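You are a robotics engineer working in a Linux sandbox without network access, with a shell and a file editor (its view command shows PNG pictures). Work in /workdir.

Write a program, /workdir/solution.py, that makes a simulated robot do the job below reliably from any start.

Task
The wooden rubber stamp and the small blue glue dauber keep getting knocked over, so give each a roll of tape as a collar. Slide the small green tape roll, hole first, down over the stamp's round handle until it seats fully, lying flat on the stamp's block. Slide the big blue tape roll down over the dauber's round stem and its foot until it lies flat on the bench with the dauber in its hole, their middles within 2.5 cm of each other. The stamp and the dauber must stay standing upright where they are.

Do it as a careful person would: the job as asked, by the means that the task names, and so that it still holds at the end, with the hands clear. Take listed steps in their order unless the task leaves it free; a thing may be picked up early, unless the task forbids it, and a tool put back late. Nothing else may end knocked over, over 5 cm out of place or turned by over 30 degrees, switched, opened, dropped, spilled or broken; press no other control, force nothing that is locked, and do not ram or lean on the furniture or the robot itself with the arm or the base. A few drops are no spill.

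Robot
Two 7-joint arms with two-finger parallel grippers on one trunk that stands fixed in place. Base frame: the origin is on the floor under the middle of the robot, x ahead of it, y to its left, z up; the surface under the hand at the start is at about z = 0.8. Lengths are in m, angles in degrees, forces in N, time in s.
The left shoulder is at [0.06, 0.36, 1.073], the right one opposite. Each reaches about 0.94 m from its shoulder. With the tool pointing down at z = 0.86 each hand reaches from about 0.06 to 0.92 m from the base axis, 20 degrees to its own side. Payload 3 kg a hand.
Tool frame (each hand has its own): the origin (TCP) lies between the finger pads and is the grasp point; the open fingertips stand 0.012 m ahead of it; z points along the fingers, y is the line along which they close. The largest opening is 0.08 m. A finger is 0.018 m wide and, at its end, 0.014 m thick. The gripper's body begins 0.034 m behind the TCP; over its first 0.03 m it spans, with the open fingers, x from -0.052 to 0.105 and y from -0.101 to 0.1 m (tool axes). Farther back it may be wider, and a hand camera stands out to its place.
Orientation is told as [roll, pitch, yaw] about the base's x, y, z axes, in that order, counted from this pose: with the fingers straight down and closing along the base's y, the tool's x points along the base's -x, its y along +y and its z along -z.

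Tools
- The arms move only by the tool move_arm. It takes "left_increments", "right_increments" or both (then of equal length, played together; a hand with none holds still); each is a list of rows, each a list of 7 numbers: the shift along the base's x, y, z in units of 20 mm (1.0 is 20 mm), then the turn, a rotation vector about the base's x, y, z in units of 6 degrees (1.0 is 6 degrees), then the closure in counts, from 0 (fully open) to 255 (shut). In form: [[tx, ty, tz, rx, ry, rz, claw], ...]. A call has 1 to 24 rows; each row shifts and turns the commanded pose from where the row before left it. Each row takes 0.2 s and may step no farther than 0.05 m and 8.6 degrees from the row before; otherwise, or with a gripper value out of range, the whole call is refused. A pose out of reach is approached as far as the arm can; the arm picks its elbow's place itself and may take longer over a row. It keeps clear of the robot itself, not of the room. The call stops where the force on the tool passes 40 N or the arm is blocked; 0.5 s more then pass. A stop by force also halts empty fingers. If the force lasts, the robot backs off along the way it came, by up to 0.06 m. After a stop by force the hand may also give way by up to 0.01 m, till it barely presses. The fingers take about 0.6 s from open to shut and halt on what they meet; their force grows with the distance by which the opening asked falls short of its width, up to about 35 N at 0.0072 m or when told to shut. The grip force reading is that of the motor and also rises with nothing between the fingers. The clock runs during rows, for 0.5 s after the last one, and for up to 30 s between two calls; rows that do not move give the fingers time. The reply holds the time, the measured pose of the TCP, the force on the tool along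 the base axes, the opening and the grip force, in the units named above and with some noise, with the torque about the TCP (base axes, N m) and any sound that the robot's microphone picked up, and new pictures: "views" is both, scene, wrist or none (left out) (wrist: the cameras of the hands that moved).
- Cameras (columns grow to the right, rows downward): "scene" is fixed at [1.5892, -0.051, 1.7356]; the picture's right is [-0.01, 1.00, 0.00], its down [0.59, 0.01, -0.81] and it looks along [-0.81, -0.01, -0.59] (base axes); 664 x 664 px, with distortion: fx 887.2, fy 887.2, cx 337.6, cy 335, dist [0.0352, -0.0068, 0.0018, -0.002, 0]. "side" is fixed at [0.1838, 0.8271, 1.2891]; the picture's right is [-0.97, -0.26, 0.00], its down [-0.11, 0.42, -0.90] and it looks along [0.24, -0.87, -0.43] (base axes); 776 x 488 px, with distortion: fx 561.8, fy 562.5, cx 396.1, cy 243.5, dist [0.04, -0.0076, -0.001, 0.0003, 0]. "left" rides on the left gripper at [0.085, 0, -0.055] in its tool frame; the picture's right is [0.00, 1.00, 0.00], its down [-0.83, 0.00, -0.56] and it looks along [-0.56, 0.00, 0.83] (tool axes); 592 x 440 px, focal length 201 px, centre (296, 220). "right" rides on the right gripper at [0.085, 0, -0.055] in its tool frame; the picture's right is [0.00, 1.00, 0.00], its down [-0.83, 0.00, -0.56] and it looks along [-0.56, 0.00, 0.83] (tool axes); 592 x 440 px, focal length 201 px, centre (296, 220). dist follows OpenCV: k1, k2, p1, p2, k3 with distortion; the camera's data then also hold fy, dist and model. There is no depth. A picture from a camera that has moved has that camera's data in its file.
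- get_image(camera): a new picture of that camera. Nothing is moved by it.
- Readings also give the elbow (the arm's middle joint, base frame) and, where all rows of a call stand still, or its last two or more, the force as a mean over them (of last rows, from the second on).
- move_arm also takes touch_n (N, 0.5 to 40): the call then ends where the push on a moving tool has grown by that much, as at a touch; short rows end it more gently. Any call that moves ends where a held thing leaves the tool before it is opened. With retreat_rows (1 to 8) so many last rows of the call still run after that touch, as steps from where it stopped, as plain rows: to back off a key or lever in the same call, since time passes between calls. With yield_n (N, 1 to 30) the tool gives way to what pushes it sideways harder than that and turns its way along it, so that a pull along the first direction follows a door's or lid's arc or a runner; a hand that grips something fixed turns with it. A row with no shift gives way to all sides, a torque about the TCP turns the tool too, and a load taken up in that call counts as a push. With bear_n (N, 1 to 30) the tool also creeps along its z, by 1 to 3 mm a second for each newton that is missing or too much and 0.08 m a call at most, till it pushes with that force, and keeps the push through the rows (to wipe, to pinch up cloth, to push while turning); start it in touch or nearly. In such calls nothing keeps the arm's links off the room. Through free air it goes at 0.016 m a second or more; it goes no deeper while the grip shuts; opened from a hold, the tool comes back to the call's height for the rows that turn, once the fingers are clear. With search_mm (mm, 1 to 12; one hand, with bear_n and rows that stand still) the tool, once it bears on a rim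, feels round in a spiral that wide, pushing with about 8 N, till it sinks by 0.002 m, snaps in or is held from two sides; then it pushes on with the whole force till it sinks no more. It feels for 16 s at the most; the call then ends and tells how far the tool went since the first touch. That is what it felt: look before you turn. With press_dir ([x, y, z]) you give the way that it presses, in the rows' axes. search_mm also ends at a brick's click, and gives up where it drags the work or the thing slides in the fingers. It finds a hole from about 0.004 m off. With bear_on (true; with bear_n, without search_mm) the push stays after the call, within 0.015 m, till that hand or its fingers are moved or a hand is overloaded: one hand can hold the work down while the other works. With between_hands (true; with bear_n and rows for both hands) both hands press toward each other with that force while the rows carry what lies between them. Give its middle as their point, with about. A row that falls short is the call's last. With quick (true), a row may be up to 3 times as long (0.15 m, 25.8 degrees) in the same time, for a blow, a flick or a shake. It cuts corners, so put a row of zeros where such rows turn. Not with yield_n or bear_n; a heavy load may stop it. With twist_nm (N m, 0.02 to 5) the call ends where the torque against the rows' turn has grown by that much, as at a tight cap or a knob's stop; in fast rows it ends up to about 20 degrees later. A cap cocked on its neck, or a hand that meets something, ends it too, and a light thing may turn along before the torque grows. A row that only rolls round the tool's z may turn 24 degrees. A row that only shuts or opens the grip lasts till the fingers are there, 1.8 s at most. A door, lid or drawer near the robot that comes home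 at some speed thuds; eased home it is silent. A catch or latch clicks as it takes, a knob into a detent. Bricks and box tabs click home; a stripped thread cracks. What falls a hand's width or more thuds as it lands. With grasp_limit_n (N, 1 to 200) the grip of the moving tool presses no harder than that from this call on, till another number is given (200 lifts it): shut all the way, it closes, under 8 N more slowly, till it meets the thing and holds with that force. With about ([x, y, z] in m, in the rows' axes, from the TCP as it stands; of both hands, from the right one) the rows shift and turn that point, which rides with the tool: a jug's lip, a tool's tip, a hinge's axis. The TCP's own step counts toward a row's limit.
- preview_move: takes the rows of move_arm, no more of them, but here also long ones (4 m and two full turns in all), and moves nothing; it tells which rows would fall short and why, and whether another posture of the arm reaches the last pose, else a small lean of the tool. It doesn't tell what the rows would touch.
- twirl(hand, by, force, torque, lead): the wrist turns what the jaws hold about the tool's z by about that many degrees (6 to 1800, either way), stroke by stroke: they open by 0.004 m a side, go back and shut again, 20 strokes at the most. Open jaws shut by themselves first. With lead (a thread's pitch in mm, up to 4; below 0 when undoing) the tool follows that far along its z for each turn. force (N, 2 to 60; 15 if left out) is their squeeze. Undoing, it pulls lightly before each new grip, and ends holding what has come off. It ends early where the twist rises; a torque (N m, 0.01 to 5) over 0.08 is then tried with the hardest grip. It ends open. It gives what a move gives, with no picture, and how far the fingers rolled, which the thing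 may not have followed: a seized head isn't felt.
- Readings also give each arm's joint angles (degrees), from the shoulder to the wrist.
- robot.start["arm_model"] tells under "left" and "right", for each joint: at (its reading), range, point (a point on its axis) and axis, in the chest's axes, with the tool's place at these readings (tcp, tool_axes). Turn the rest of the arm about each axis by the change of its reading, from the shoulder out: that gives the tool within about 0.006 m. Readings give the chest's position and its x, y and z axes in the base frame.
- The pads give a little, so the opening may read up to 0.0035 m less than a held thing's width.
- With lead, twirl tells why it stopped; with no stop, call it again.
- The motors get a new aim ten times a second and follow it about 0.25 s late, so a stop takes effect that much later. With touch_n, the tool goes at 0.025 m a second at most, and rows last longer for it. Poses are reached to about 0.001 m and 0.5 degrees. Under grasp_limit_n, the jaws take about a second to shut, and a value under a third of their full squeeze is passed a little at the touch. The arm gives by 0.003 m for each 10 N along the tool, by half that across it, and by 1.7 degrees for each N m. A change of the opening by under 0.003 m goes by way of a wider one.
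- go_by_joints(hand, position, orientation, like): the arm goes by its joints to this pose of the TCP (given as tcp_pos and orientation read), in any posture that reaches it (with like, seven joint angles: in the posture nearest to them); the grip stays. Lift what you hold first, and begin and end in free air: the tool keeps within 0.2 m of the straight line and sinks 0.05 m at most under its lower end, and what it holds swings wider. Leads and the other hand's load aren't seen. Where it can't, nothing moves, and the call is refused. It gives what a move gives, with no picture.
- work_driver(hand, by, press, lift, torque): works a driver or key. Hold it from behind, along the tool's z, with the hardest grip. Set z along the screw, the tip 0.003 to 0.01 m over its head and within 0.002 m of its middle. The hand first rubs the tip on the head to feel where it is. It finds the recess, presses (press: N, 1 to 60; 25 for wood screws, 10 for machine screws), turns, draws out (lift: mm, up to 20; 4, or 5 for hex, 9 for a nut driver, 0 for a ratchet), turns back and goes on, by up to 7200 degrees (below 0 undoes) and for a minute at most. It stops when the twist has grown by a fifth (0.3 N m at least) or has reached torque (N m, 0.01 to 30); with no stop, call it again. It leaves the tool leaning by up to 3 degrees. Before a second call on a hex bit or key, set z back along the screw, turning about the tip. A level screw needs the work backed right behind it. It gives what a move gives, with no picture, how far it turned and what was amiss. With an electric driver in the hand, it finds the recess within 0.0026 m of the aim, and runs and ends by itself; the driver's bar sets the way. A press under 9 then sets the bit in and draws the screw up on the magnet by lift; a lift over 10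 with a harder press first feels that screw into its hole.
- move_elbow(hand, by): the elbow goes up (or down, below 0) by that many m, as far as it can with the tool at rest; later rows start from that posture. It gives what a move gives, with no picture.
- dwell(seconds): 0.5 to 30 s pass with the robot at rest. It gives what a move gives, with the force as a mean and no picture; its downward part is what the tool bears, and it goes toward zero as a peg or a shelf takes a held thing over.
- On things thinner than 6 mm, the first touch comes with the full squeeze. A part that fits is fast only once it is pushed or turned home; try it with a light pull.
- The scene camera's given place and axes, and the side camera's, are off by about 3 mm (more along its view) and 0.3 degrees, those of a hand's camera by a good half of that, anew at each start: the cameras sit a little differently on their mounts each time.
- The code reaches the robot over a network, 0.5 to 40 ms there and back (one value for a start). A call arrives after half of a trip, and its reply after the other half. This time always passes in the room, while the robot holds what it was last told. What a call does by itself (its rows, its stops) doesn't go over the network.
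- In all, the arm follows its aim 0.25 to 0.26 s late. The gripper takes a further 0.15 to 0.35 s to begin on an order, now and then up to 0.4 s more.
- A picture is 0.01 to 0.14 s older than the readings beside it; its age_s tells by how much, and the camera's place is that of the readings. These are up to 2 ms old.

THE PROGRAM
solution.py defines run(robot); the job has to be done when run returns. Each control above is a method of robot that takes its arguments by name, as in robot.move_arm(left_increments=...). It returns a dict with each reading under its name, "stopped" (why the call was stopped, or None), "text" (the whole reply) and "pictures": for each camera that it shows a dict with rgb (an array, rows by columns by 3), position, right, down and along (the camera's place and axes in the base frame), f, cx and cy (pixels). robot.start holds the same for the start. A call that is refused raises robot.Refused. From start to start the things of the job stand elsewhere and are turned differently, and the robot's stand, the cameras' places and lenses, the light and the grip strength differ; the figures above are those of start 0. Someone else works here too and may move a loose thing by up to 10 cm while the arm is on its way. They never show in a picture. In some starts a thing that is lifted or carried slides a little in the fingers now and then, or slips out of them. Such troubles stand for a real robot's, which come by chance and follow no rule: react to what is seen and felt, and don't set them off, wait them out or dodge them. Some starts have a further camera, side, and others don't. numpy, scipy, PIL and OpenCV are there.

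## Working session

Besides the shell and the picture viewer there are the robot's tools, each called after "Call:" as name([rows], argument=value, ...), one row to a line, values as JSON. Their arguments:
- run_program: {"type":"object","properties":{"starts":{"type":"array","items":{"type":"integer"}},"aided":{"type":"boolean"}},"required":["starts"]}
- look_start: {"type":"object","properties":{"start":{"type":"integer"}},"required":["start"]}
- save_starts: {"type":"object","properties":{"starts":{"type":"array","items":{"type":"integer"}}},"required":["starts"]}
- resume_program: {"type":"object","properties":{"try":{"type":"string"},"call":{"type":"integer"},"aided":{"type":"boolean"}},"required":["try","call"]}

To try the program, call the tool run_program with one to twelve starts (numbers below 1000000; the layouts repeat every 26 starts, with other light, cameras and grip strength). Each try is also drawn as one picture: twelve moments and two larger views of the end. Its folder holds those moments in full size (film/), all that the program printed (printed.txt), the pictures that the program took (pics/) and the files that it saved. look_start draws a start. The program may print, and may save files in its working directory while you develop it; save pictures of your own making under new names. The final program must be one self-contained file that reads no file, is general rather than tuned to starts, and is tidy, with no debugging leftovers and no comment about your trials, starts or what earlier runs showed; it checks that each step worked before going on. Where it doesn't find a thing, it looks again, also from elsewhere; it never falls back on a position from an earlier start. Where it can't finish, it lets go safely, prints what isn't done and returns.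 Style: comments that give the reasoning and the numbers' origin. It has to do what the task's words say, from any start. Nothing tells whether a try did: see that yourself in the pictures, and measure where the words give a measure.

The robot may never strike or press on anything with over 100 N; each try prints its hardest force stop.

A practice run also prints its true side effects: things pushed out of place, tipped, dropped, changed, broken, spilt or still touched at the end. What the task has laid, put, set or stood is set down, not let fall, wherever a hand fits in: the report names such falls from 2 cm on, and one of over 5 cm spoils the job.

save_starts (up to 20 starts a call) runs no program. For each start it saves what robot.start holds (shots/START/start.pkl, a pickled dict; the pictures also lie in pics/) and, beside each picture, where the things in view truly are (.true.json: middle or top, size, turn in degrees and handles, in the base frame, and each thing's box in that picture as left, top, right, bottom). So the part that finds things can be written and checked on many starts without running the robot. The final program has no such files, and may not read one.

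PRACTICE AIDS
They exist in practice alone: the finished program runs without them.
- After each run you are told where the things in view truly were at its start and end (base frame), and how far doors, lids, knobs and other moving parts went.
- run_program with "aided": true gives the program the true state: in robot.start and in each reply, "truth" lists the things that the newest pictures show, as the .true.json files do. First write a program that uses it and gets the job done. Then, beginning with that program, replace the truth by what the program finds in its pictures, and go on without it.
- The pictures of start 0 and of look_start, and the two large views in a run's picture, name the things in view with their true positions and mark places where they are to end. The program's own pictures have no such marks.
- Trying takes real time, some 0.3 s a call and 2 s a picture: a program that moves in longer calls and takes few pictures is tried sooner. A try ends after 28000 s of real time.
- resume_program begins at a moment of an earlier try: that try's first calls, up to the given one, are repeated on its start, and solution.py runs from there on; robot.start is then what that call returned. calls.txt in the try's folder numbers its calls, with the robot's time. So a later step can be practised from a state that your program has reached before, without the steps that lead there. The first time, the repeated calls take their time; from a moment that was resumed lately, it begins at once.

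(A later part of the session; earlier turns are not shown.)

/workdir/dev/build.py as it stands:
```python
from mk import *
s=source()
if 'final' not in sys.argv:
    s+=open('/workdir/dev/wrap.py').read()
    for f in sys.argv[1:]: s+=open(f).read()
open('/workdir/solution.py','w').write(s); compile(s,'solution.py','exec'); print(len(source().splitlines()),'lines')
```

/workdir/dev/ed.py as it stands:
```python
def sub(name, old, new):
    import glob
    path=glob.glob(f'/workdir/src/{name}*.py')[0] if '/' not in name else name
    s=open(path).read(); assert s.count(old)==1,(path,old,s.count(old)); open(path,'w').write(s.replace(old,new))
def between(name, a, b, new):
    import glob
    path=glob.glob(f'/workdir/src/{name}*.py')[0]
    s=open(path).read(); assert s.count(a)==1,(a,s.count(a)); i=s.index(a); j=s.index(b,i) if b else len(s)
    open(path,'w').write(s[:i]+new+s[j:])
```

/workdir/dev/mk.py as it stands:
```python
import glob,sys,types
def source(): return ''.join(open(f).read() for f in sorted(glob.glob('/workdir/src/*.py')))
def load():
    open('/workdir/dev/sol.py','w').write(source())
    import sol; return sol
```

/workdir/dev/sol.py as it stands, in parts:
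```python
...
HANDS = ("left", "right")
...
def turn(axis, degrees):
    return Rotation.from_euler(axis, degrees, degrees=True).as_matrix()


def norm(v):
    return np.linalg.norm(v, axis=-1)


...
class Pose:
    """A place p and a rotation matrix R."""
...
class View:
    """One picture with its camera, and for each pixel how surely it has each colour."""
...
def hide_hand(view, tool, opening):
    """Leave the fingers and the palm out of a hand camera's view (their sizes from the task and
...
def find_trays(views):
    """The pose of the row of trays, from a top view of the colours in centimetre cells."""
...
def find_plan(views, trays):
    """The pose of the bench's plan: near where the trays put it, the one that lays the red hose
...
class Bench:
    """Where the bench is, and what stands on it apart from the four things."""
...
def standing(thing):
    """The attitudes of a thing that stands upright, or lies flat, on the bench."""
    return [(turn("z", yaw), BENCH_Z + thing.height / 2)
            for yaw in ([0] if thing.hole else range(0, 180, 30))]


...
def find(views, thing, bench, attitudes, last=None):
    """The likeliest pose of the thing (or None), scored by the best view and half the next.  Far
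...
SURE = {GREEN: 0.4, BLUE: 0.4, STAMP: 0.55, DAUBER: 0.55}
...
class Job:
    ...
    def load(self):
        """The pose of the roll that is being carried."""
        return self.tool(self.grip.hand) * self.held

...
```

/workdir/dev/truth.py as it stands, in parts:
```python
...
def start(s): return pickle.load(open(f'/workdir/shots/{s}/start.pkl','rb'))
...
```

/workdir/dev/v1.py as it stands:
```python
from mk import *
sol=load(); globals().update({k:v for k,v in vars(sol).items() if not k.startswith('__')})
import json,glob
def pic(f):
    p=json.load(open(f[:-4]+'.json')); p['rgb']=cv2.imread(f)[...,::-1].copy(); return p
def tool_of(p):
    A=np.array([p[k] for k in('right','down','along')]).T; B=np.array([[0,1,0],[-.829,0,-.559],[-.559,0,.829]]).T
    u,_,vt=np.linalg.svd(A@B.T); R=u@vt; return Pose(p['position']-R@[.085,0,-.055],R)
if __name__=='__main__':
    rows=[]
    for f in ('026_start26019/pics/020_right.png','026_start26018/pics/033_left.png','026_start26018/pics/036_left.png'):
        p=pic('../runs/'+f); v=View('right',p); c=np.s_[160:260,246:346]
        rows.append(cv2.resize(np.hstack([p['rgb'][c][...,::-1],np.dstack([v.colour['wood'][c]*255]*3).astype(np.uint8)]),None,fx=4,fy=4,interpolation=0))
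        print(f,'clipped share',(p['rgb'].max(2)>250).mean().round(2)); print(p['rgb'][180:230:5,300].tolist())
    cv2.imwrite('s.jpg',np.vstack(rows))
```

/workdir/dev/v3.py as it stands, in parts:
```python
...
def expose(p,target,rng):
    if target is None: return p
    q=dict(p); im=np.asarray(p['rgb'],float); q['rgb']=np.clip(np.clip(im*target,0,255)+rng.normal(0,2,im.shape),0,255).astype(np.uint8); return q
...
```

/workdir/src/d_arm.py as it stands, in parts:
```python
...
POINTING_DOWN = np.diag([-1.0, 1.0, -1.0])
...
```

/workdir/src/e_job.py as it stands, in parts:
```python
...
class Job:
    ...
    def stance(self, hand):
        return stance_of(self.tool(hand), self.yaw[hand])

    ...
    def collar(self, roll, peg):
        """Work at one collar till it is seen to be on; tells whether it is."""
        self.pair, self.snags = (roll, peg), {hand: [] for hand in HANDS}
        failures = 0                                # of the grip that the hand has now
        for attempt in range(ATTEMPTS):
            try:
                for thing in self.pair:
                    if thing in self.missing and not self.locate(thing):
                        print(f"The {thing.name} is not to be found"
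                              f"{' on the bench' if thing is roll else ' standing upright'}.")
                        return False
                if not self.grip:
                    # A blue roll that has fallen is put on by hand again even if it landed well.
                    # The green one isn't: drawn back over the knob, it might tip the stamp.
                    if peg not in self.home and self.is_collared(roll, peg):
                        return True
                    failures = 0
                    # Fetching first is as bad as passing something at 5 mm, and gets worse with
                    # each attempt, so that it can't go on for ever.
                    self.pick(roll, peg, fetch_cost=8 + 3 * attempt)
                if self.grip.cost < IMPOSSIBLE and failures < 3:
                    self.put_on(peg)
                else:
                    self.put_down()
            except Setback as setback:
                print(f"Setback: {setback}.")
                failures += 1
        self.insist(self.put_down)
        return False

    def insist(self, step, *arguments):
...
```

```bash
cd /workdir/dev; cat > v4.py <<'E'
from v1 import *
from v3 import expose
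import pickle,sys
from multiprocessing import Pool
def one(n):
    st=pickle.load(open(f'../shots/{n}/start.pkl','rb')); rng=np.random.default_rng(0); ref=None; out=[]
    for lev in (None,240,55):
        views=[]
        for c,p in st['pictures'].items():
            # the worst case: only the scene camera is off and there is no side camera; in the dark all are
            if c=='side' and lev: continue
            v=View(c,expose(p,lev and (c=='scene' or lev<100) and lev/np.median(p['rgb'][...,1]) or None,rng))
            if c in HANDS: hide_hand(v,Pose(st[c+'_tcp_pos'],turn('xyz',st[c+'_orientation'])@POINTING_DOWN),st[c+'_opening'])
            views.append(v)
        tr,s1=find_trays(views); pl,s2=find_plan(views,tr); b=Bench(pl,tr)
        f=[find(views,t,b,standing(t)) for t in SURE]
        if ref is None: ref=(tr,pl,f); continue
        out.append(f"{n} {lev} trays {s1:.2f} {norm(tr.p-ref[0].p)*1e3:.0f} plan {s2:.2f} {norm(pl.p-ref[1].p)*1e3:.0f} "+' '.join(f"{t.name[:4]} {s:.2f}/{norm(p.p-r[0].p)*1e3 if p and r[0] else -1:.0f}" for t,(p,s),r in zip(SURE,f,ref[2])))
    return '\n'.join(out)
if __name__=='__main__':
    for r in Pool(2).imap(one,eval(sys.argv[1])): print(r,flush=True)
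E
OMP_NUM_THREADS=1 timeout 570 python3 v4.py "range(26,52)"; grep -n "snags" ../src/d_arm.py
```

```text
26 240 trays 0.39 20 plan 3.82 2 gree 1.21/0 blue 1.38/3 rubb 0.94/0 glue 1.19/0
26 55 trays 0.39 20 plan 3.82 1 gree 1.20/0 blue 1.35/3 rubb 0.97/1 glue 1.06/0
27 240 trays 0.44 0 plan 2.83 0 gree 1.34/5 blue 1.40/6 rubb 1.31/2 glue 1.20/3
27 55 trays 0.40 0 plan 2.83 0 gree 1.31/8 blue 1.38/0 rubb 1.32/2 glue 1.12/3
28 240 trays 0.43 0 plan 2.49 2 gree 0.65/5 blue 1.10/0 rubb 1.38/0 glue 1.18/0
28 55 trays 0.39 10 plan 2.48 0 gree 0.64/5 blue 1.09/0 rubb 1.35/0 glue 1.08/2
29 240 trays 0.43 0 plan 3.08 1 gree 1.32/11 blue 1.43/0 rubb 1.39/7 glue 1.25/0
29 55 trays 0.40 20 plan 3.08 1 gree 1.25/8 blue 1.42/0 rubb 1.34/7 glue 1.17/0
30 240 trays 0.39 10 plan 2.09 0 gree 0.89/14 blue 0.47/6 rubb 1.42/1 glue 0.82/0
30 55 trays 0.36 0 plan 2.08 2 gree 0.87/9 blue 0.46/6 rubb 1.37/0 glue 0.76/0
31 240 trays 0.36 0 plan 2.35 0 gree 1.35/3 blue 1.38/0 rubb 1.33/0 glue 1.28/0
31 55 trays 0.36 0 plan 2.33 1 gree 1.34/3 blue 1.38/0 rubb 1.26/0 glue 1.20/0
32 240 trays 0.37 0 plan 1.76 3 gree 1.36/1 blue 1.40/5 rubb 1.32/0 glue 1.17/0
32 55 trays 0.36 0 plan 1.75 7 gree 1.34/0 blue 1.39/5 rubb 1.30/0 glue 1.10/0
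33 240 trays 0.43 0 plan 2.79 1 gree 0.82/0 blue 1.40/0 rubb 1.26/0 glue 1.18/0
33 55 trays 0.40 0 plan 2.74 1 gree 0.86/0 blue 1.40/0 rubb 1.21/0 glue 1.04/0
34 240 trays 0.37 0 plan 2.79 1 gree 1.27/6 blue 1.27/0 rubb 1.21/3 glue 1.17/0
34 55 trays 0.34 0 plan 2.81 1 gree 1.29/6 blue 1.26/0 rubb 1.20/3 glue 1.03/0
35 240 trays 0.41 0 plan 3.09 2 gree 1.24/2 blue 1.37/0 rubb 1.00/1 glue 1.18/0
35 55 trays 0.39 10 plan 3.07 1 gree 1.22/7 blue 1.35/0 rubb 0.93/0 glue 1.12/0
36 240 trays 0.43 0 plan 2.95 0 gree 1.34/1 blue 0.93/9 rubb 1.30/0 glue 1.26/0
36 55 trays 0.43 0 plan 2.94 1 gree 1.34/1 blue 0.94/10 rubb 1.25/0 glue 1.18/0
37 240 trays 0.47 0 plan 3.13 4 gree 0.76/0 blue 0.93/4 rubb 1.18/0 glue 1.16/0
37 55 trays 0.44 0 plan 3.11 4 gree 0.77/0 blue 0.94/0 rubb 1.17/0 glue 1.07/0
38 240 trays 0.46 0 plan 2.65 1 gree 1.34/6 blue 1.40/0 rubb 1.33/0 glue 0.84/0
38 55 trays 0.43 0 plan 2.63 1 gree 1.28/3 blue 1.38/0 rubb 1.24/0 glue 0.75/0
39 240 trays 0.42 0 plan 2.64 1 gree 1.26/0 blue 1.40/11 rubb 1.30/0 glue 1.24/0
39 55 trays 0.39 10 plan 2.58 3 gree 1.24/0 blue 1.39/7 rubb 1.26/0 glue 1.08/0
40 240 trays 0.38 0 plan 1.96 2 gree 1.24/0 blue 1.41/6 rubb 1.24/6 glue 1.23/0
40 55 trays 0.36 0 plan 1.94 2 gree 1.27/0 blue 1.41/6 rubb 1.28/6 glue 1.17/0
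41 240 trays 0.38 14 plan 3.20 4 gree 1.32/0 blue 1.34/4 rubb 1.23/14 glue 1.24/0
41 55 trays 0.40 14 plan 3.26 5 gree 1.32/0 blue 1.42/4 rubb 1.21/0 glue 1.14/0
42 240 trays 0.42 0 plan 2.64 7 gree 1.29/2 blue 1.29/11 rubb 1.22/1 glue 1.24/0
42 55 trays 0.44 0 plan 2.63 7 gree 1.27/1 blue 1.28/11 rubb 1.25/0 glue 1.15/0
43 240 trays 0.33 0 plan 1.32 3 gree 1.11/0 blue 1.40/8 rubb 1.11/0 glue 1.13/1
43 55 trays 0.35 0 plan 1.32 5 gree 1.08/0 blue 1.39/1 rubb 1.10/0 glue 0.90/0
44 240 trays 0.40 0 plan 3.53 3 gree 1.05/0 blue 0.39/5 rubb 1.29/2 glue 0.80/9
44 55 trays 0.40 0 plan 3.55 2 gree 1.09/0 blue 0.38/6 rubb 1.28/0 glue 0.74/9
45 240 trays 0.34 0 plan 1.67 2 gree 1.37/6 blue 1.36/10 rubb 1.38/0 glue 1.28/0
45 55 trays 0.30 0 plan 1.66 1 gree 1.35/0 blue 1.33/9 rubb 1.29/0 glue 1.20/0
46 240 trays 0.40 0 plan 3.79 2 gree 0.91/0 blue 0.87/9 rubb 1.18/0 glue 1.01/0
46 55 trays 0.36 10 plan 3.79 3 gree 0.90/1 blue 0.89/9 rubb 1.08/0 glue 0.81/0
47 240 trays 0.39 10 plan 3.58 0 gree 0.64/0 blue 1.36/4 rubb 1.03/1 glue 1.06/0
47 55 trays 0.36 10 plan 3.55 0 gree 0.66/0 blue 1.35/4 rubb 1.09/0 glue 0.98/0
48 240 trays 0.41 0 plan 2.89 0 gree 1.33/0 blue 0.92/7 rubb 1.02/6 glue 1.14/0
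48 55 trays 0.42 0 plan 2.87 1 gree 1.30/0 blue 1.18/7 rubb 1.07/6 glue 1.02/1
49 240 trays 0.39 10 plan 3.32 2 gree 1.26/0 blue 1.37/0 rubb 1.13/1 glue 1.11/0
49 55 trays 0.37 14 plan 3.31 1 gree 1.24/0 blue 1.35/0 rubb 1.15/0 glue 0.99/0
50 240 trays 0.42 10 plan 3.60 3 gree 0.59/12 blue 1.38/3 rubb 1.27/0 glue 1.12/3
50 55 trays 0.39 0 plan 3.58 3 gree 0.49/13 blue 1.36/3 rubb 1.26/0 glue 0.91/3
51 240 trays 0.40 0 plan 3.13 4 gree 1.35/2 blue 1.34/0 rubb 1.29/0 glue 1.02/0
51 55 trays 0.40 10 plan 3.13 4 gree 1.34/0 blue 1.35/0 rubb 1.35/0 glue 0.96/0
126:    """Rates and finds ways for one arm, from the stance and the joint angles that it has.  snags
129:    def __init__(self, arm, stance, joints, bench, obstacles, snags=()):
131:        self.bench, self.obstacles, self.snags = bench, bench.clutter + obstacles, snags
155:        if self.snags:
156:            apart = norm((ways[:, :, None] - self.snags) / [0.05, 0.05, 0.05, 15, 15, 15])
```

```bash
cd /workdir/dev; sed -n 124,165p ../src/d_arm.py; grep -n "failures" ../src/e_job.py; python3 - <<'E'
from ed import *
s=open('/workdir/src/e_job.py').read()
if 'failures == 3' not in s:
    sub('e','''                failures += 1
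''','''                failures += 1
                if self.grip and failures == 3:     # so that another hand or way gets its turn
                    self.snags[self.grip.hand].append(self.stance(self.grip.hand))
''')
E
cd ..; python3 dev/build.py final; awk 'length>100' solution.py; diff solution.py final_v4.py; cp solution.py final_v5.py; md5sum solution.py
```

```text
class Planner:
    """Rates and finds ways for one arm, from the stance and the joint angles that it has.  snags
    are the stances in which its hand has met something that the plan of the bench doesn't show."""

    def __init__(self, arm, stance, joints, bench, obstacles, snags=()):
        self.arm, self.stance, self.joints = arm, stance, joints
        self.bench, self.obstacles, self.snags = bench, bench.clutter + obstacles, snags

    def drop_risk(self, places):
        """How bad it would be to lose a roll at these places: 1 over other things, 5 at the bench's
        edge, and more from above the 10 cm that it takes to clear the stamp."""
        below = places * [1, 1, 0] + UP * (BENCH_Z + 0.01)
        return (ramp(distance(self.obstacles, below), 0.08, 0.03)
                + 5 * ramp(self.bench.inward(below), 0.12, 0.0) ** 2
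                + 8 * np.maximum(places[..., 2] - BENCH_Z - 0.1, 0))

    def rate(self, ways, on_tool, joints=None):
        """For each way its cost, its clearance at each step and the joint angles at its end."""
        path, misses = self.arm.follow(self.joints if joints is None else joints, ways)
        centres, radii = self.arm.balls(path, on_tool)
        # The height of the bench's top is known exactly, so a third of the clearance does there.
        clearance = np.minimum(distance(self.obstacles, centres) - radii,
                               3 * (self.bench.top.distance(centres) - radii) + 0.008).min(axis=-1)
        tight = np.maximum(1 - clearance / 0.03, 0) ** 2
        slack = np.degrees(np.minimum(path - self.arm.low, self.arm.high - path)).min(axis=-1)
        strain = ramp(slack, 20, 0) ** 2
        least = clearance[:, 1:].min(axis=1)
        cost = 6 * tight.max(axis=1) + 6 * tight.mean(axis=1) + 3 * strain.max(axis=1)
        cost += 0.15 * norm(np.diff(path, axis=1)).sum(axis=1) + 100 * misses.max(axis=1)
        cost += 40 * ramp(least, PLAN_ERROR, -PLAN_ERROR)
        if self.snags:
            apart = norm((ways[:, :, None] - self.snags) / [0.05, 0.05, 0.05, 15, 15, 15])
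            cost += 30 * np.minimum(ramp(apart, 1, 0).sum(axis=2), 1).mean(axis=1)
        # A way that begins too close to something may lead away from it, but no closer.
        blocked = least < np.clip(clearance[:, 0] - 0.001, -0.02, -PLAN_ERROR)
        return cost + IMPOSSIBLE * (blocked | (misses.max(axis=1) > 0.002)), clearance, path[:, -1]

    def rate_visits(self, visits, on_tool):
        """Rate short ways that begin elsewhere, as the arm would stand after going straight
        there; what it would meet on the way there is left to route."""
        visits = np.array(visits)
556:        failures = 0                                # of the grip that the hand has now
569:                    failures = 0
573:                if self.grip.cost < IMPOSSIBLE and failures < 3:
579:                failures += 1
1516 lines
132,133d131
<         # Where the red is burnt out, a comes out too low.  Of the things, only wood gets so bright.
<         a = np.where(self.rgb[..., 0] > 245, np.maximum(a, 0.2), a)
1482,1483d1479
<                 if self.grip and failures == 3:     # so that another hand or way gets its turn
<                     self.snags[self.grip.hand].append(self.stance(self.grip.hand))
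a7fd45bad82c273955d25e1efa8a8d26  solution.py
```

```bash
cd /workdir/dev; python3 - <<'E'
from ed import *
sub('d',"are the stances in which its hand has met something that the plan of the bench doesn't show.","are the stances in which its hand has met something unforeseen, or has got no further.")
E
cd ..; python3 dev/build.py final; awk 'length>100' solution.py; cp solution.py final_v5.py; md5sum solution.py
```

```text
1516 lines
8e66d94d86a86890b5488b3cb4ea6156  solution.py
```

Call:
run_program(starts=[26019])

```text
start 26019: the program ran to its end; ended at 95 s after 61 calls; force stops 0; side effects: none; picture: runs/027_start26019/film.png
truly, at the start (base frame, m): insulating tape middle [0.419, -0.465, 0.809], turned 127.0 degrees; rubber stamp middle [0.573, -0.371, 0.839], turned 89.0 degrees; masking tape middle [0.407, 0.051, 0.812], turned -174.0 degrees; steel bench top top [0.738, -0.075, 0.8], turned -90.0 degrees; pine blank middle [0.669, -0.054, 0.834], turned -89.0 degrees; pine blank middle [0.67, -0.052, 0.822], turned -90.0 degrees; pine blank middle [0.67, -0.054, 0.81], turned -88.0 degrees; blue glue dauber middle [0.44, -0.265, 0.826], turned -90.0 degrees; cork pad middle [0.665, 0.099, 0.811], turned -90.0 degrees; cork pad middle [0.666, 0.097, 0.808], turned -93.0 degrees; cork pad middle [0.665, 0.1, 0.805], turned -88.0 degrees; green cork tray middle [0.665, 0.099, 0.809], turned -90.0 degrees; blue parts box middle [0.67, -0.111, 0.822], turned -90.0 degrees; pine blank middle [0.672, -0.169, 0.834], turned -88.0 degrees; pine blank middle [0.671, -0.169, 0.822], turned -88.0 degrees; pine blank middle [0.672, -0.169, 0.81], turned -90.0 degrees
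truly, at the end (base frame, m): insulating tape middle [0.573, -0.372, 0.826], turned -155.0 degrees; rubber stamp middle [0.573, -0.371, 0.839], turned 89.0 degrees; masking tape middle [0.447, -0.267, 0.812], turned 170.0 degrees; steel bench top top [0.738, -0.075, 0.8], turned -90.0 degrees
truly, parts that move: clamp pad slides from 0 (shut) to 30 (open) mm: -0 at the start, -0 to -0 on the way, -0 at the end; fittings drawer slides from 0 (shut) to 340 (open) mm: 0 at the start, 0 to 0 on the way, 0 at the end; press platen slides from 0 (shut) to 70 (open) mm: -0 at the start, -0 to -0 on the way, -0 at the end; packing drawer slides from 0 (shut) to 340 (open) mm: 0 at the start, 0 to 0 on the way, 0 at the end; transfer pusher slides from 0 (shut) to 122 (open) mm: -0 at the start, -0 to -0 on the way, -0 at the end; tools drawer slides from 0 (shut) to 340 (open) mm: 0 at the start, 0 to 0 on the way, 0 at the end
Done: the green tape roll around the rubber stamp.
Done: the blue tape roll around the glue dauber.
```

Call:
run_program(starts=[52002,52003,52004,52005,52006,52007,52008,52009,52010,52011,52012,52013])

```text
start 52002: the program ran to its end; ended at 99 s after 62 calls; force stops 0; side effects: none; picture: runs/028_start52002/film.png
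truly, at the start (base frame, m): insulating tape middle [0.427, -0.185, 0.809], turned -172.0 degrees; rubber stamp middle [0.538, -0.122, 0.839], turned -29.0 degrees; masking tape middle [0.393, 0.294, 0.812], turned 99.0 degrees; steel bench top top [0.738, 0.025, 0.8], turned -90.0 degrees; press platen middle [0.751, -0.343, 0.946], slid to -0.0 (shut 0.0, open 0.07); blue glue dauber middle [0.498, 0.135, 0.826], turned -90.0 degrees; cork pad middle [0.665, 0.249, 0.811], turned -90.0 degrees; cork pad middle [0.666, 0.247, 0.808], turned -93.0 degrees; cork pad middle [0.665, 0.25, 0.805], turned -88.0 degrees; green cork tray middle [0.665, 0.249, 0.809], turned -90.0 degrees; pine blank middle [0.669, 0.096, 0.834], turned -89.0 degrees; clamp pad middle [0.627, -0.434, 0.83], slid to -0.0 (shut 0.0, open 0.03); pine blank middle [0.67, 0.098, 0.822], turned -91.0 degrees; pine blank middle [0.67, 0.096, 0.81], turned -88.0 degrees; pine blank middle [0.672, -0.019, 0.834], turned -88.0 degrees; grooved pine coaster middle [0.655, 0.389, 0.806], turned -82.0 degrees
truly, at the end (base frame, m): insulating tape middle [0.538, -0.122, 0.826], turned 171.0 degrees; rubber stamp middle [0.538, -0.122, 0.839], turned -29.0 degrees; masking tape middle [0.49, 0.136, 0.812], turned 154.0 degrees; steel bench top top [0.738, 0.025, 0.8], turned -90.0 degrees
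truly, parts that move: press platen slides from 0 (shut) to 70 (open) mm: -0 at the start, -0 to -0 on the way, -0 at the end; clamp pad slides from 0 (shut) to 30 (open) mm: -0 at the start, -0 to -0 on the way, -0 at the end; fittings drawer slides from 0 (shut) to 340 (open) mm: 0 at the start, 0 to 0 on the way, 0 at the end; packing drawer slides from 0 (shut) to 340 (open) mm: 0 at the start, 0 to 0 on the way, 0 at the end; tools drawer slides from 0 (shut) to 340 (open) mm: 0 at the start, 0 to 0 on the way, 0 at the end; stock drawer slides from 0 (shut) to 340 (open) mm: 0 at the start, 0 to 0 on the way, 0 at the end
Done: the green tape roll around the rubber stamp.
Done: the blue tape roll around the glue dauber.

start 52003: the program ran to its end; ended at 119 s after 78 calls; force stops 0; side effects: none; picture: runs/028_start52003/film.png
truly, at the start (base frame, m): insulating tape middle [0.52, -0.216, 0.809], turned -105.0 degrees; rubber stamp middle [0.538, -0.125, 0.839], turned 157.0 degrees; masking tape middle [0.481, 0.19, 0.812], turned -110.0 degrees; steel bench top top [0.738, 0.025, 0.8], turned -90.0 degrees; blue glue dauber middle [0.506, 0.058, 0.826], turned -90.0 degrees; cork pad middle [0.665, 0.197, 0.811], turned -90.0 degrees; press platen middle [0.751, -0.343, 0.946], slid to -0.0 (shut 0.0, open 0.07); cork pad middle [0.666, 0.195, 0.808], turned -93.0 degrees; cork pad middle [0.665, 0.198, 0.805], turned -88.0 degrees; green cork tray middle [0.665, 0.197, 0.809], turned -90.0 degrees; pine blank middle [0.669, 0.044, 0.834], turned -89.0 degrees; pine blank middle [0.67, 0.046, 0.822], turned -90.0 degrees; pine blank middle [0.67, 0.044, 0.81], turned -88.0 degrees; grooved pine coaster middle [0.655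, 0.337, 0.806], turned -82.0 degrees; blue parts box middle [0.67, -0.013, 0.822], turned -90.0 degrees; clamp pad middle [0.627, -0.434, 0.83], slid to -0.0 (shut 0.0, open 0.03)
truly, at the end (base frame, m): insulating tape middle [0.538, -0.125, 0.826], turned -91.0 degrees; rubber stamp middle [0.538, -0.125, 0.839], turned 157.0 degrees; masking tape middle [0.498, 0.061, 0.812], turned -121.0 degrees; steel bench top top [0.738, 0.025, 0.8], turned -90.0 degrees
truly, parts that move: press platen slides from 0 (shut) to 70 (open) mm: -0 at the start, -0 to -0 on the way, -0 at the end; clamp pad slides from 0 (shut) to 30 (open) mm: -0 at the start, -0 to -0 on the way, -0 at the end; transfer pusher slides from 0 (shut) to 122 (open) mm: -0 at the start, -0 to -0 on the way, -0 at the end; fittings drawer slides from 0 (shut) to 340 (open) mm: 0 at the start, 0 to 0 on the way, 0 at the end; packing drawer slides from 0 (shut) to 340 (open) mm: 0 at the start, 0 to 0 on the way, 0 at the end; tools drawer slides from 0 (shut) to 340 (open) mm: 0 at the start, 0 to 0 on the way, 0 at the end; stock drawer slides from 0 (shut) to 340 (open) mm: 0 at the start, 0 to 0 on the way, 0 at the end
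Setback: the green tape roll has slipped out of the fingers.
Done: the green tape roll around the rubber stamp.
Done: the blue tape roll around the glue dauber.

start 52004: the program ran to its end; ended at 94 s after 60 calls; force stops 0; side effects: none; picture: runs/028_start52004/film.png
truly, at the start (base frame, m): insulating tape middle [0.378, -0.161, 0.809], turned 15.0 degrees; rubber stamp middle [0.479, -0.199, 0.839], turned -78.0 degrees; masking tape middle [0.396, 0.152, 0.812], turned 95.0 degrees; steel bench top top [0.738, -0.025, 0.8], turned -90.0 degrees; pine blank middle [0.669, 0.043, 0.834], turned -89.0 degrees; cork pad middle [0.665, 0.196, 0.811], turned -90.0 degrees; pine blank middle [0.67, 0.045, 0.822], turned -91.0 degrees; cork pad middle [0.666, 0.194, 0.808], turned -93.0 degrees; cork pad middle [0.665, 0.197, 0.805], turned -88.0 degrees; green cork tray middle [0.665, 0.196, 0.809], turned -90.0 degrees; blue glue dauber middle [0.372, -0.017, 0.826], turned -90.0 degrees; pine blank middle [0.67, 0.043, 0.81], turned -88.0 degrees; press platen middle [0.751, -0.393, 0.946], slid to -0.0 (shut 0.0, open 0.07); blue parts box middle [0.67, -0.014, 0.822], turned -90.0 degrees; pine blank middle [0.672, -0.072, 0.834], turned -88.0 degrees; pine blank middle [0.671, -0.072, 0.822], turned -88.0 degrees
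truly, at the end (base frame, m): insulating tape middle [0.479, -0.199, 0.826], turned 0.0 degrees; rubber stamp middle [0.479, -0.199, 0.839], turned -78.0 degrees; masking tape middle [0.376, -0.021, 0.812], turned 40.0 degrees
truly, parts that move: press platen slides from 0 (shut) to 70 (open) mm: -0 at the start, -0 to -0 on the way, -0 at the end; clamp pad slides from 0 (shut) to 30 (open) mm: -0 at the start, -0 to -0 on the way, -0 at the end; fittings drawer slides from 0 (shut) to 340 (open) mm: 0 at the start, 0 to 0 on the way, 0 at the end; packing drawer slides from 0 (shut) to 340 (open) mm: 0 at the start, 0 to 0 on the way, 0 at the end; tools drawer slides from 0 (shut) to 340 (open) mm: 0 at the start, 0 to 0 on the way, 0 at the end; stock drawer slides from 0 (shut) to 340 (open) mm: 0 at the start, 0 to 0 on the way, 0 at the end
Done: the green tape roll around the rubber stamp.
Done: the blue tape roll around the glue dauber.

start 52005: the program ran to its end; ended at 111 s after 77 calls; force stops 0; side effects: none; picture: runs/028_start52005/film.png
truly, at the start (base frame, m): insulating tape middle [0.447, -0.334, 0.809], turned 141.0 degrees; rubber stamp middle [0.631, -0.039, 0.839], turned 93.0 degrees; masking tape middle [0.567, 0.306, 0.812], turned 87.0 degrees; steel bench top top [0.838, -0.025, 0.8], turned -90.0 degrees; press platen middle [0.851, -0.393, 0.946], slid to -0.0 (shut 0.0, open 0.07); clamp pad middle [0.727, -0.484, 0.83], slid to -0.0 (shut 0.0, open 0.03); blue glue dauber middle [0.473, 0.036, 0.826], turned -90.0 degrees; fittings drawer middle [0.556, -0.307, 0.675], slid to 0.0 (shut 0.0, open 0.34); pine blank middle [0.772, -0.07, 0.834], turned -88.0 degrees; cork pad middle [0.765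, 0.198, 0.811], turned -90.0 degrees; grooved pine coaster middle [0.755, 0.338, 0.806], turned -82.0 degrees; pine blank middle [0.771, -0.07, 0.822], turned -88.0 degrees; cork pad middle [0.766, 0.196, 0.808], turned -93.0 degrees; cork pad middle [0.765, 0.199, 0.805], turned -88.0 degrees; green cork tray middle [0.765, 0.198, 0.809], turned -90.0 degrees; pine blank middle [0.772, -0.07, 0.81], turned -90.0 degrees
truly, at the end (base frame, m): insulating tape middle [0.633, -0.036, 0.826], turned -149.0 degrees; rubber stamp middle [0.631, -0.039, 0.839], turned 93.0 degrees; masking tape middle [0.469, 0.042, 0.812], turned -2.0 degrees; steel bench top top [0.838, -0.025, 0.8], turned -90.0 degrees
truly, parts that move: press platen slides from 0 (shut) to 70 (open) mm: -0 at the start, -0 to -0 on the way, -0 at the end; clamp pad slides from 0 (shut) to 30 (open) mm: -0 at the start, -0 to -0 on the way, -0 at the end; fittings drawer slides from 0 (shut) to 340 (open) mm: 0 at the start, 0 to 0 on the way, 0 at the end; packing drawer slides from 0 (shut) to 340 (open) mm: 0 at the start, 0 to 0 on the way, 0 at the end; tools drawer slides from 0 (shut) to 340 (open) mm: 0 at the start, 0 to 0 on the way, 0 at the end; stock drawer slides from 0 (shut) to 340 (open) mm: 0 at the start, 0 to 0 on the way, 0 at the end
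Setback: the green tape roll has slipped out of the fingers.
Done: the green tape roll around the rubber stamp.
Done: the blue tape roll around the glue dauber.

start 52006: the program ran to its end; ended at 132 s after 70 calls; force stops 0; side effects: none; picture: runs/028_start52006/film.png
truly, at the start (base frame, m): insulating tape middle [0.475, -0.388, 0.809], turned -115.0 degrees; rubber stamp middle [0.586, -0.37, 0.839], turned -17.0 degrees; masking tape middle [0.446, 0.271, 0.812], turned -109.0 degrees; steel bench top top [0.788, 0.025, 0.8], turned -90.0 degrees; press platen middle [0.801, -0.343, 0.946], slid to -0.0 (shut 0.0, open 0.07); clamp pad middle [0.677, -0.434, 0.83], slid to -0.0 (shut 0.0, open 0.03); cork pad middle [0.715, 0.194, 0.811], turned -90.0 degrees; pine blank middle [0.719, 0.041, 0.834], turned -89.0 degrees; cork pad middle [0.716, 0.192, 0.808], turned -93.0 degrees; cork pad middle [0.715, 0.195, 0.805], turned -88.0 degrees; green cork tray middle [0.715, 0.194, 0.809], turned -90.0 degrees; blue glue dauber middle [0.493, 0.076, 0.826], turned -90.0 degrees; grooved pine coaster middle [0.819, -0.465, 0.864], turned -90.0 degrees; pine blank middle [0.72, 0.043, 0.822], turned -91.0 degrees; pine blank middle [0.72, 0.041, 0.81], turned -88.0 degrees; pine blank middle [0.722, -0.074, 0.834], turned -88.0 degrees
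truly, at the end (base frame, m): insulating tape middle [0.586, -0.37, 0.826], turned 131.0 degrees; rubber stamp middle [0.586, -0.37, 0.839], turned -17.0 degrees; masking tape middle [0.498, 0.08, 0.812], turned -136.0 degrees; steel bench top top [0.788, 0.025, 0.8], turned -90.0 degrees
truly, parts that move: press platen slides from 0 (shut) to 70 (open) mm: -0 at the start, -0 to -0 on the way, -0 at the end; clamp pad slides from 0 (shut) to 30 (open) mm: -0 at the start, -0 to -0 on the way, -0 at the end; transfer pusher slides from 0 (shut) to 122 (open) mm: -0 at the start, -0 to -0 on the way, -0 at the end; fittings drawer slides from 0 (shut) to 340 (open) mm: 0 at the start, 0 to 0 on the way, 0 at the end; packing drawer slides from 0 (shut) to 340 (open) mm: 0 at the start, 0 to 0 on the way, 0 at the end; tools drawer slides from 0 (shut) to 340 (open) mm: 0 at the start, 0 to 0 on the way, 0 at the end; stock drawer slides from 0 (shut) to 340 (open) mm: 0 at the start, 0 to 0 on the way, 0 at the end
Setback: the green tape roll has moved under the hand.
Done: the green tape roll around the rubber stamp.
Done: the blue tape roll around the glue dauber.

start 52007: the program ran to its end; ended at 96 s after 59 calls; force stops 0; side effects: none; picture: runs/028_start52007/film.png
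truly, at the start (base frame, m): insulating tape middle [0.552, -0.466, 0.809], turned -170.0 degrees; rubber stamp middle [0.549, -0.248, 0.839], turned -73.0 degrees; masking tape middle [0.458, 0.161, 0.812], turned 4.0 degrees; steel bench top top [0.738, -0.025, 0.8], turned -90.0 degrees; clamp pad middle [0.627, -0.484, 0.83], slid to -0.0 (shut 0.0, open 0.03); press platen middle [0.751, -0.393, 0.946], slid to -0.0 (shut 0.0, open 0.07); grooved pine coaster middle [0.769, -0.514, 0.864], turned -90.0 degrees; blue glue dauber middle [0.517, -0.035, 0.826], turned -90.0 degrees; black suction head middle [0.753, -0.645, 0.885], turned -90.0 degrees; fittings drawer middle [0.456, -0.307, 0.675], slid to 0.0 (shut 0.0, open 0.34); transfer pusher middle [0.781, -0.619, 0.873], slid to -0.0 (shut 0.0, open 0.122); cork scrap middle [0.707, -0.737, 0.879], turned -90.0 degrees; pine blank middle [0.672, -0.087, 0.834], turned -88.0 degrees; cork scrap middle [0.727, -0.739, 0.879], turned -90.0 degrees; pine blank middle [0.671, -0.087, 0.822], turned -88.0 degrees; pine blank middle [0.669, 0.028, 0.834], turned -89.0 degrees
truly, at the end (base frame, m): insulating tape middle [0.548, -0.249, 0.826], turned 171.0 degrees; rubber stamp middle [0.549, -0.248, 0.839], turned -73.0 degrees; masking tape middle [0.51, -0.034, 0.812], turned 23.0 degrees; steel bench top top [0.738, -0.025, 0.8], turned -90.0 degrees
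truly, parts that move: clamp pad slides from 0 (shut) to 30 (open) mm: -0 at the start, -0 to -0 on the way, -0 at the end; press platen slides from 0 (shut) to 70 (open) mm: -0 at the start, -0 to -0 on the way, -0 at the end; fittings drawer slides from 0 (shut) to 340 (open) mm: 0 at the start, 0 to 0 on the way, 0 at the end; transfer pusher slides from 0 (shut) to 122 (open) mm: -0 at the start, -0 to -0 on the way, -0 at the end; packing drawer slides from 0 (shut) to 340 (open) mm: 0 at the start, 0 to 0 on the way, 0 at the end; tools drawer slides from 0 (shut) to 340 (open) mm: 0 at the start, 0 to 0 on the way, 0 at the end; stock drawer slides from 0 (shut) to 340 (open) mm: 0 at the start, 0 to 0 on the way, 0 at the end
Done: the green tape roll around the rubber stamp.
Done: the blue tape roll around the glue dauber.

start 52008: the program ran to its end; ended at 113 s after 63 calls; force stops 0; side effects: none; picture: runs/028_start52008/film.png
truly, at the start (base frame, m): insulating tape middle [0.451, -0.252, 0.809], turned -36.0 degrees; rubber stamp middle [0.597, -0.319, 0.839], turned 17.0 degrees; masking tape middle [0.493, 0.402, 0.812], turned -87.0 degrees; steel bench top top [0.788, 0.025, 0.8], turned -90.0 degrees; press platen middle [0.801, -0.343, 0.946], slid to -0.0 (shut 0.0, open 0.07); clamp pad middle [0.677, -0.434, 0.83], slid to -0.0 (shut 0.0, open 0.03); pine blank middle [0.719, 0.088, 0.834], turned -89.0 degrees; cork pad middle [0.715, 0.241, 0.811], turned -90.0 degrees; cork pad middle [0.716, 0.239, 0.808], turned -93.0 degrees; pine blank middle [0.72, 0.09, 0.822], turned -91.0 degrees; cork pad middle [0.715, 0.242, 0.805], turned -88.0 degrees; green cork tray middle [0.715, 0.241, 0.809], turned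 -90.0 degrees; pine blank middle [0.72, 0.088, 0.81], turned -88.0 degrees; grooved pine coaster middle [0.819, -0.465, 0.864], turned -90.0 degrees; blue parts box middle [0.72, 0.031, 0.822], turned -90.0 degrees; blue glue dauber middle [0.441, -0.061, 0.826], turned -90.0 degrees
truly, at the end (base frame, m): insulating tape middle [0.597, -0.317, 0.826], turned 135.0 degrees; rubber stamp middle [0.597, -0.319, 0.839], turned 17.0 degrees; masking tape middle [0.445, -0.057, 0.812], turned -151.0 degrees; steel bench top top [0.788, 0.025, 0.8], turned -90.0 degrees
truly, parts that move: press platen slides from 0 (shut) to 70 (open) mm: -0 at the start, -0 to -0 on the way, -0 at the end; clamp pad slides from 0 (shut) to 30 (open) mm: -0 at the start, -0 to -0 on the way, -0 at the end; transfer pusher slides from 0 (shut) to 122 (open) mm: -0 at the start, -0 to -0 on the way, -0 at the end; fittings drawer slides from 0 (shut) to 340 (open) mm: 0 at the start, 0 to 0 on the way, 0 at the end; packing drawer slides from 0 (shut) to 340 (open) mm: 0 at the start, 0 to 0 on the way, 0 at the end; tools drawer slides from 0 (shut) to 340 (open) mm: 0 at the start, 0 to 0 on the way, 0 at the end; stock drawer slides from 0 (shut) to 340 (open) mm: 0 at the start, 0 to 0 on the way, 0 at the end
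Done: the green tape roll around the rubber stamp.
Done: the blue tape roll around the glue dauber.

start 52009: the program ran to its end; ended at 122 s after 65 calls; force stops 0; side effects: none; picture: runs/028_start52009/film.png
truly, at the start (base frame, m): insulating tape middle [0.554, -0.33, 0.809], turned 44.0 degrees; rubber stamp middle [0.796, -0.082, 0.839], turned 60.0 degrees; masking tape middle [0.363, 0.374, 0.812], turned 11.0 degrees; steel bench top top [0.738, -0.025, 0.8], turned -90.0 degrees; pine blank middle [0.672, -0.082, 0.834], turned -88.0 degrees; pine blank middle [0.671, -0.082, 0.822], turned -88.0 degrees; pine blank middle [0.672, -0.082, 0.81], turned -90.0 degrees; press platen middle [0.751, -0.393, 0.946], slid to -0.0 (shut 0.0, open 0.07); blue parts box middle [0.67, -0.024, 0.822], turned -90.0 degrees; blue glue dauber middle [0.422, 0.176, 0.826], turned -90.0 degrees; pine blank middle [0.669, 0.033, 0.834], turned -89.0 degrees; pine blank middle [0.67, 0.035, 0.822], turned -91.0 degrees; pine blank middle [0.67, 0.033, 0.81], turned -88.0 degrees; grooved pine coaster middle [0.655, 0.326, 0.806], turned -82.0 degrees; black vacuum lever middle [0.913, -0.085, 0.883], turned to -25.0 degrees (shut -25.0, open 25.0); cork glue pot middle [0.793, 0.011, 0.815], turned -90.0 degrees
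truly, at the end (base frame, m): insulating tape middle [0.795, -0.083, 0.826], turned 105.0 degrees; rubber stamp middle [0.796, -0.082, 0.839], turned 60.0 degrees; masking tape middle [0.429, 0.175, 0.812], turned 56.0 degrees; steel bench top top [0.738, -0.025, 0.8], turned -90.0 degrees
truly, parts that move: press platen slides from 0 (shut) to 70 (open) mm: -0 at the start, -0 to -0 on the way, -0 at the end; black vacuum lever turns from -25 (shut) to 25 (open) degrees: -25 at the start, -25 to -25 on the way, -25 at the end; yellow clamp lever turns from -25 (shut) to 25 (open) degrees: -25 at the start, -25 to -25 on the way, -25 at the end; red press lever turns from -25 (shut) to 25 (open) degrees: -25 at the start, -25 to -25 on the way, -25 at the end; clamp pad slides from 0 (shut) to 30 (open) mm: -0 at the start, -0 to -0 on the way, -0 at the end; fittings drawer slides from 0 (shut) to 340 (open) mm: 0 at the start, 0 to 0 on the way, 0 at the end; transfer pusher slides from 0 (shut) to 122 (open) mm: -0 at the start, -0 to -0 on the way, -0 at the end; packing drawer slides from 0 (shut) to 340 (open) mm: 0 at the start, 0 to 0 on the way, 0 at the end
Setback: the green tape roll has moved under the hand.
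Done: the green tape roll around the rubber stamp.
Done: the blue tape roll around the glue dauber.

start 52010: the program ran to its end; ended at 100 s after 60 calls; force stops 0; side effects: none; picture: runs/028_start52010/film.png
truly, at the start (base frame, m): insulating tape middle [0.42, -0.071, 0.809], turned -171.0 degrees; rubber stamp middle [0.666, -0.23, 0.839], turned 50.0 degrees; masking tape middle [0.436, 0.161, 0.812], turned 120.0 degrees; steel bench top top [0.788, 0.025, 0.8], turned -90.0 degrees; blue glue dauber middle [0.499, -0.109, 0.826], turned -90.0 degrees; pine blank middle [0.719, 0.046, 0.834], turned -89.0 degrees; pine blank middle [0.72, 0.048, 0.822], turned -91.0 degrees; pine blank middle [0.72, 0.046, 0.81], turned -88.0 degrees; cork pad middle [0.715, 0.199, 0.811], turned -90.0 degrees; cork pad middle [0.716, 0.197, 0.808], turned -93.0 degrees; blue parts box middle [0.72, -0.011, 0.822], turned -90.0 degrees; cork pad middle [0.715, 0.2, 0.805], turned -88.0 degrees; green cork tray middle [0.715, 0.199, 0.809], turned -90.0 degrees; press platen middle [0.801, -0.343, 0.946], slid to -0.0 (shut 0.0, open 0.07); pine blank middle [0.722, -0.069, 0.834], turned -88.0 degrees; pine blank middle [0.721, -0.069, 0.822], turned -88.0 degrees
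truly, at the end (base frame, m): insulating tape middle [0.666, -0.231, 0.826], turned -14.0 degrees; rubber stamp middle [0.666, -0.23, 0.839], turned 50.0 degrees; masking tape middle [0.492, -0.111, 0.812], turned 22.0 degrees; steel bench top top [0.788, 0.025, 0.8], turned -90.0 degrees
truly, parts that move: press platen slides from 0 (shut) to 70 (open) mm: -0 at the start, -0 to -0 on the way, -0 at the end; clamp pad slides from 0 (shut) to 30 (open) mm: -0 at the start, -0 to -0 on the way, -0 at the end; fittings drawer slides from 0 (shut) to 340 (open) mm: 0 at the start, 0 to 0 on the way, 0 at the end; packing drawer slides from 0 (shut) to 340 (open) mm: 0 at the start, 0 to 0 on the way, 0 at the end; tools drawer slides from 0 (shut) to 340 (open) mm: 0 at the start, 0 to 0 on the way, 0 at the end
Done: the green tape roll around the rubber stamp.
Done: the blue tape roll around the glue dauber.

start 52011: the program ran to its end; ended at 112 s after 61 calls; force stops 0; side effects: none; picture: runs/028_start52011/film.png
truly, at the start (base frame, m): insulating tape middle [0.275, -0.241, 0.809], turned 127.0 degrees; rubber stamp middle [0.756, -0.104, 0.839], turned -90.0 degrees; masking tape middle [0.31, 0.183, 0.812], turned 4.0 degrees; steel bench top top [0.638, 0.075, 0.8], turned -90.0 degrees; press platen middle [0.651, -0.293, 0.946], slid to -0.0 (shut 0.0, open 0.07); pine blank middle [0.569, 0.144, 0.834], turned -89.0 degrees; pine blank middle [0.57, 0.146, 0.822], turned -91.0 degrees; pine blank middle [0.57, 0.144, 0.81], turned -88.0 degrees; blue glue dauber middle [0.403, 0.226, 0.826], turned -90.0 degrees; blue parts box middle [0.57, 0.087, 0.822], turned -90.0 degrees; pine blank middle [0.572,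 0.029, 0.834], turned -88.0 degrees; cork pad middle [0.565, 0.297, 0.811], turned -90.0 degrees; cork pad middle [0.566, 0.295, 0.808], turned -93.0 degrees; pine blank middle [0.571, 0.029, 0.822], turned -88.0 degrees; cork pad middle [0.565, 0.298, 0.805], turned -88.0 degrees; green cork tray middle [0.565, 0.297, 0.809], turned -90.0 degrees
truly, at the end (base frame, m): insulating tape middle [0.756, -0.104, 0.826], turned -147.0 degrees; rubber stamp middle [0.756, -0.104, 0.839], turned -90.0 degrees; masking tape middle [0.406, 0.22, 0.812], turned 9.0 degrees; steel bench top top [0.638, 0.075, 0.8], turned -90.0 degrees; clear acrylic offcut middle [0.444, -0.654, 0.755], turned -108.0 degrees; short grey plastic strip middle [0.52, -0.668, 0.808], turned -90.0 degrees; long grey plastic bar middle [0.52, -0.731, 0.809], turned -90.0 degrees
truly, parts that move: press platen slides from 0 (shut) to 70 (open) mm: -0 at the start, -0 to -0 on the way, -0 at the end; clamp pad slides from 0 (shut) to 30 (open) mm: -0 at the start, -0 to -0 on the way, -0 at the end; fittings drawer slides from 0 (shut) to 340 (open) mm: 0 at the start, 0 to 0 on the way, 0 at the end; packing drawer slides from 0 (shut) to 340 (open) mm: 0 at the start, 0 to 0 on the way, 0 at the end; black vacuum lever turns from -25 (shut) to 25 (open) degrees: -25 at the start, -25 to -25 on the way, -25 at the end; yellow clamp lever turns from -25 (shut) to 25 (open) degrees: -25 at the start, -25 to -25 on the way, -25 at the end; red press lever turns from -25 (shut) to 25 (open) degrees: -25 at the start, -25 to -25 on the way, -25 at the end; blue transfer lever turns from -25 (shut) to 25 (open) degrees: -25 at the start, -25 to -25 on the way, -25 at the end
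Done: the green tape roll around the rubber stamp.
Done: the blue tape roll around the glue dauber.

start 52012: the program ran to its end; ended at 99 s after 60 calls; force stops 0; side effects: none; picture: runs/028_start52012/film.png
truly, at the start (base frame, m): insulating tape middle [0.488, -0.127, 0.809], turned 125.0 degrees; rubber stamp middle [0.616, -0.172, 0.839], turned -168.0 degrees; masking tape middle [0.458, 0.172, 0.812], turned -5.0 degrees; steel bench top top [0.688, -0.025, 0.8], turned -90.0 degrees; grooved pine coaster middle [0.605, 0.338, 0.806], turned -82.0 degrees; cork pad middle [0.615, 0.198, 0.811], turned -90.0 degrees; cork pad middle [0.616, 0.196, 0.808], turned -93.0 degrees; cork pad middle [0.615, 0.199, 0.805], turned -88.0 degrees; pine blank middle [0.622, -0.07, 0.834], turned -88.0 degrees; green cork tray middle [0.615, 0.198, 0.809], turned -90.0 degrees; sanding block middle [0.74, 0.323, 0.815], turned -80.0 degrees; pine blank middle [0.621, -0.07, 0.822], turned -88.0 degrees; pine blank middle [0.622, -0.07, 0.81], turned -90.0 degrees; grooved pine coaster middle [0.6, 0.473, 0.806], turned -96.0 degrees; beeswax tin middle [0.75, 0.443, 0.813], turned -90.0 degrees; blue parts box middle [0.62, -0.012, 0.822], turned -90.0 degrees
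truly, at the end (base frame, m): insulating tape middle [0.615, -0.171, 0.826], turned -172.0 degrees; rubber stamp middle [0.615, -0.172, 0.839], turned -168.0 degrees; masking tape middle [0.334, 0.173, 0.812], turned -98.0 degrees; steel bench top top [0.688, -0.025, 0.8], turned -90.0 degrees
truly, parts that move: press platen slides from 0 (shut) to 70 (open) mm: -0 at the start, -0 to -0 on the way, -0 at the end; clamp pad slides from 0 (shut) to 30 (open) mm: -0 at the start, -0 to -0 on the way, -0 at the end; fittings drawer slides from 0 (shut) to 340 (open) mm: 0 at the start, 0 to 0 on the way, 0 at the end; black vacuum lever turns from -25 (shut) to 25 (open) degrees: -25 at the start, -25 to -25 on the way, -25 at the end; yellow clamp lever turns from -25 (shut) to 25 (open) degrees: -25 at the start, -25 to -25 on the way, -25 at the end; red press lever turns from -25 (shut) to 25 (open) degrees: -25 at the start, -25 to -25 on the way, -25 at the end
Done: the green tape roll around the rubber stamp.
Done: the blue tape roll around the glue dauber.

start 52013: the program ran to its end; ended at 113 s after 63 calls; force stops 0; side effects: none; picture: runs/028_start52013/film.png
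truly, at the start (base frame, m): insulating tape middle [0.551, -0.383, 0.809], turned 150.0 degrees; rubber stamp middle [0.49, -0.186, 0.839], turned -172.0 degrees; masking tape middle [0.462, 0.447, 0.812], turned 88.0 degrees; steel bench top top [0.738, -0.025, 0.8], turned -90.0 degrees; blue glue dauber middle [0.433, 0.095, 0.826], turned -90.0 degrees; press platen middle [0.751, -0.393, 0.946], slid to -0.0 (shut 0.0, open 0.07); cork pad middle [0.665, 0.195, 0.811], turned -90.0 degrees; cork pad middle [0.666, 0.193, 0.808], turned -93.0 degrees; cork pad middle [0.665, 0.196, 0.805], turned -88.0 degrees; green cork tray middle [0.665, 0.195, 0.809], turned -90.0 degrees; grooved pine coaster middle [0.655, 0.335, 0.806], turned -82.0 degrees; pine blank middle [0.672, -0.073, 0.834], turned -88.0 degrees; pine blank middle [0.671, -0.073, 0.822], turned -88.0 degrees; pine blank middle [0.669, 0.042, 0.834], turned -89.0 degrees; pine blank middle [0.672, -0.073, 0.81], turned -90.0 degrees; pine blank middle [0.67, 0.044, 0.822], turned -90.0 degrees
truly, at the end (base frame, m): insulating tape middle [0.488, -0.185, 0.826], turned 146.0 degrees; rubber stamp middle [0.49, -0.186, 0.839], turned -172.0 degrees; masking tape middle [0.437, 0.1, 0.812], turned 37.0 degrees; steel bench top top [0.738, -0.025, 0.8], turned -90.0 degrees
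truly, parts that move: press platen slides from 0 (shut) to 70 (open) mm: -0 at the start, -0 to -0 on the way, -0 at the end; clamp pad slides from 0 (shut) to 30 (open) mm: -0 at the start, -0 to -0 on the way, -0 at the end; fittings drawer slides from 0 (shut) to 340 (open) mm: 0 at the start, 0 to 0 on the way, 0 at the end; transfer pusher slides from 0 (shut) to 122 (open) mm: -0 at the start, -0 to -0 on the way, -0 at the end; tools drawer slides from 0 (shut) to 340 (open) mm: 0 at the start, 0 to 0 on the way, 0 at the end
Done: the green tape roll around the rubber stamp.
Done: the blue tape roll around the glue dauber.
```

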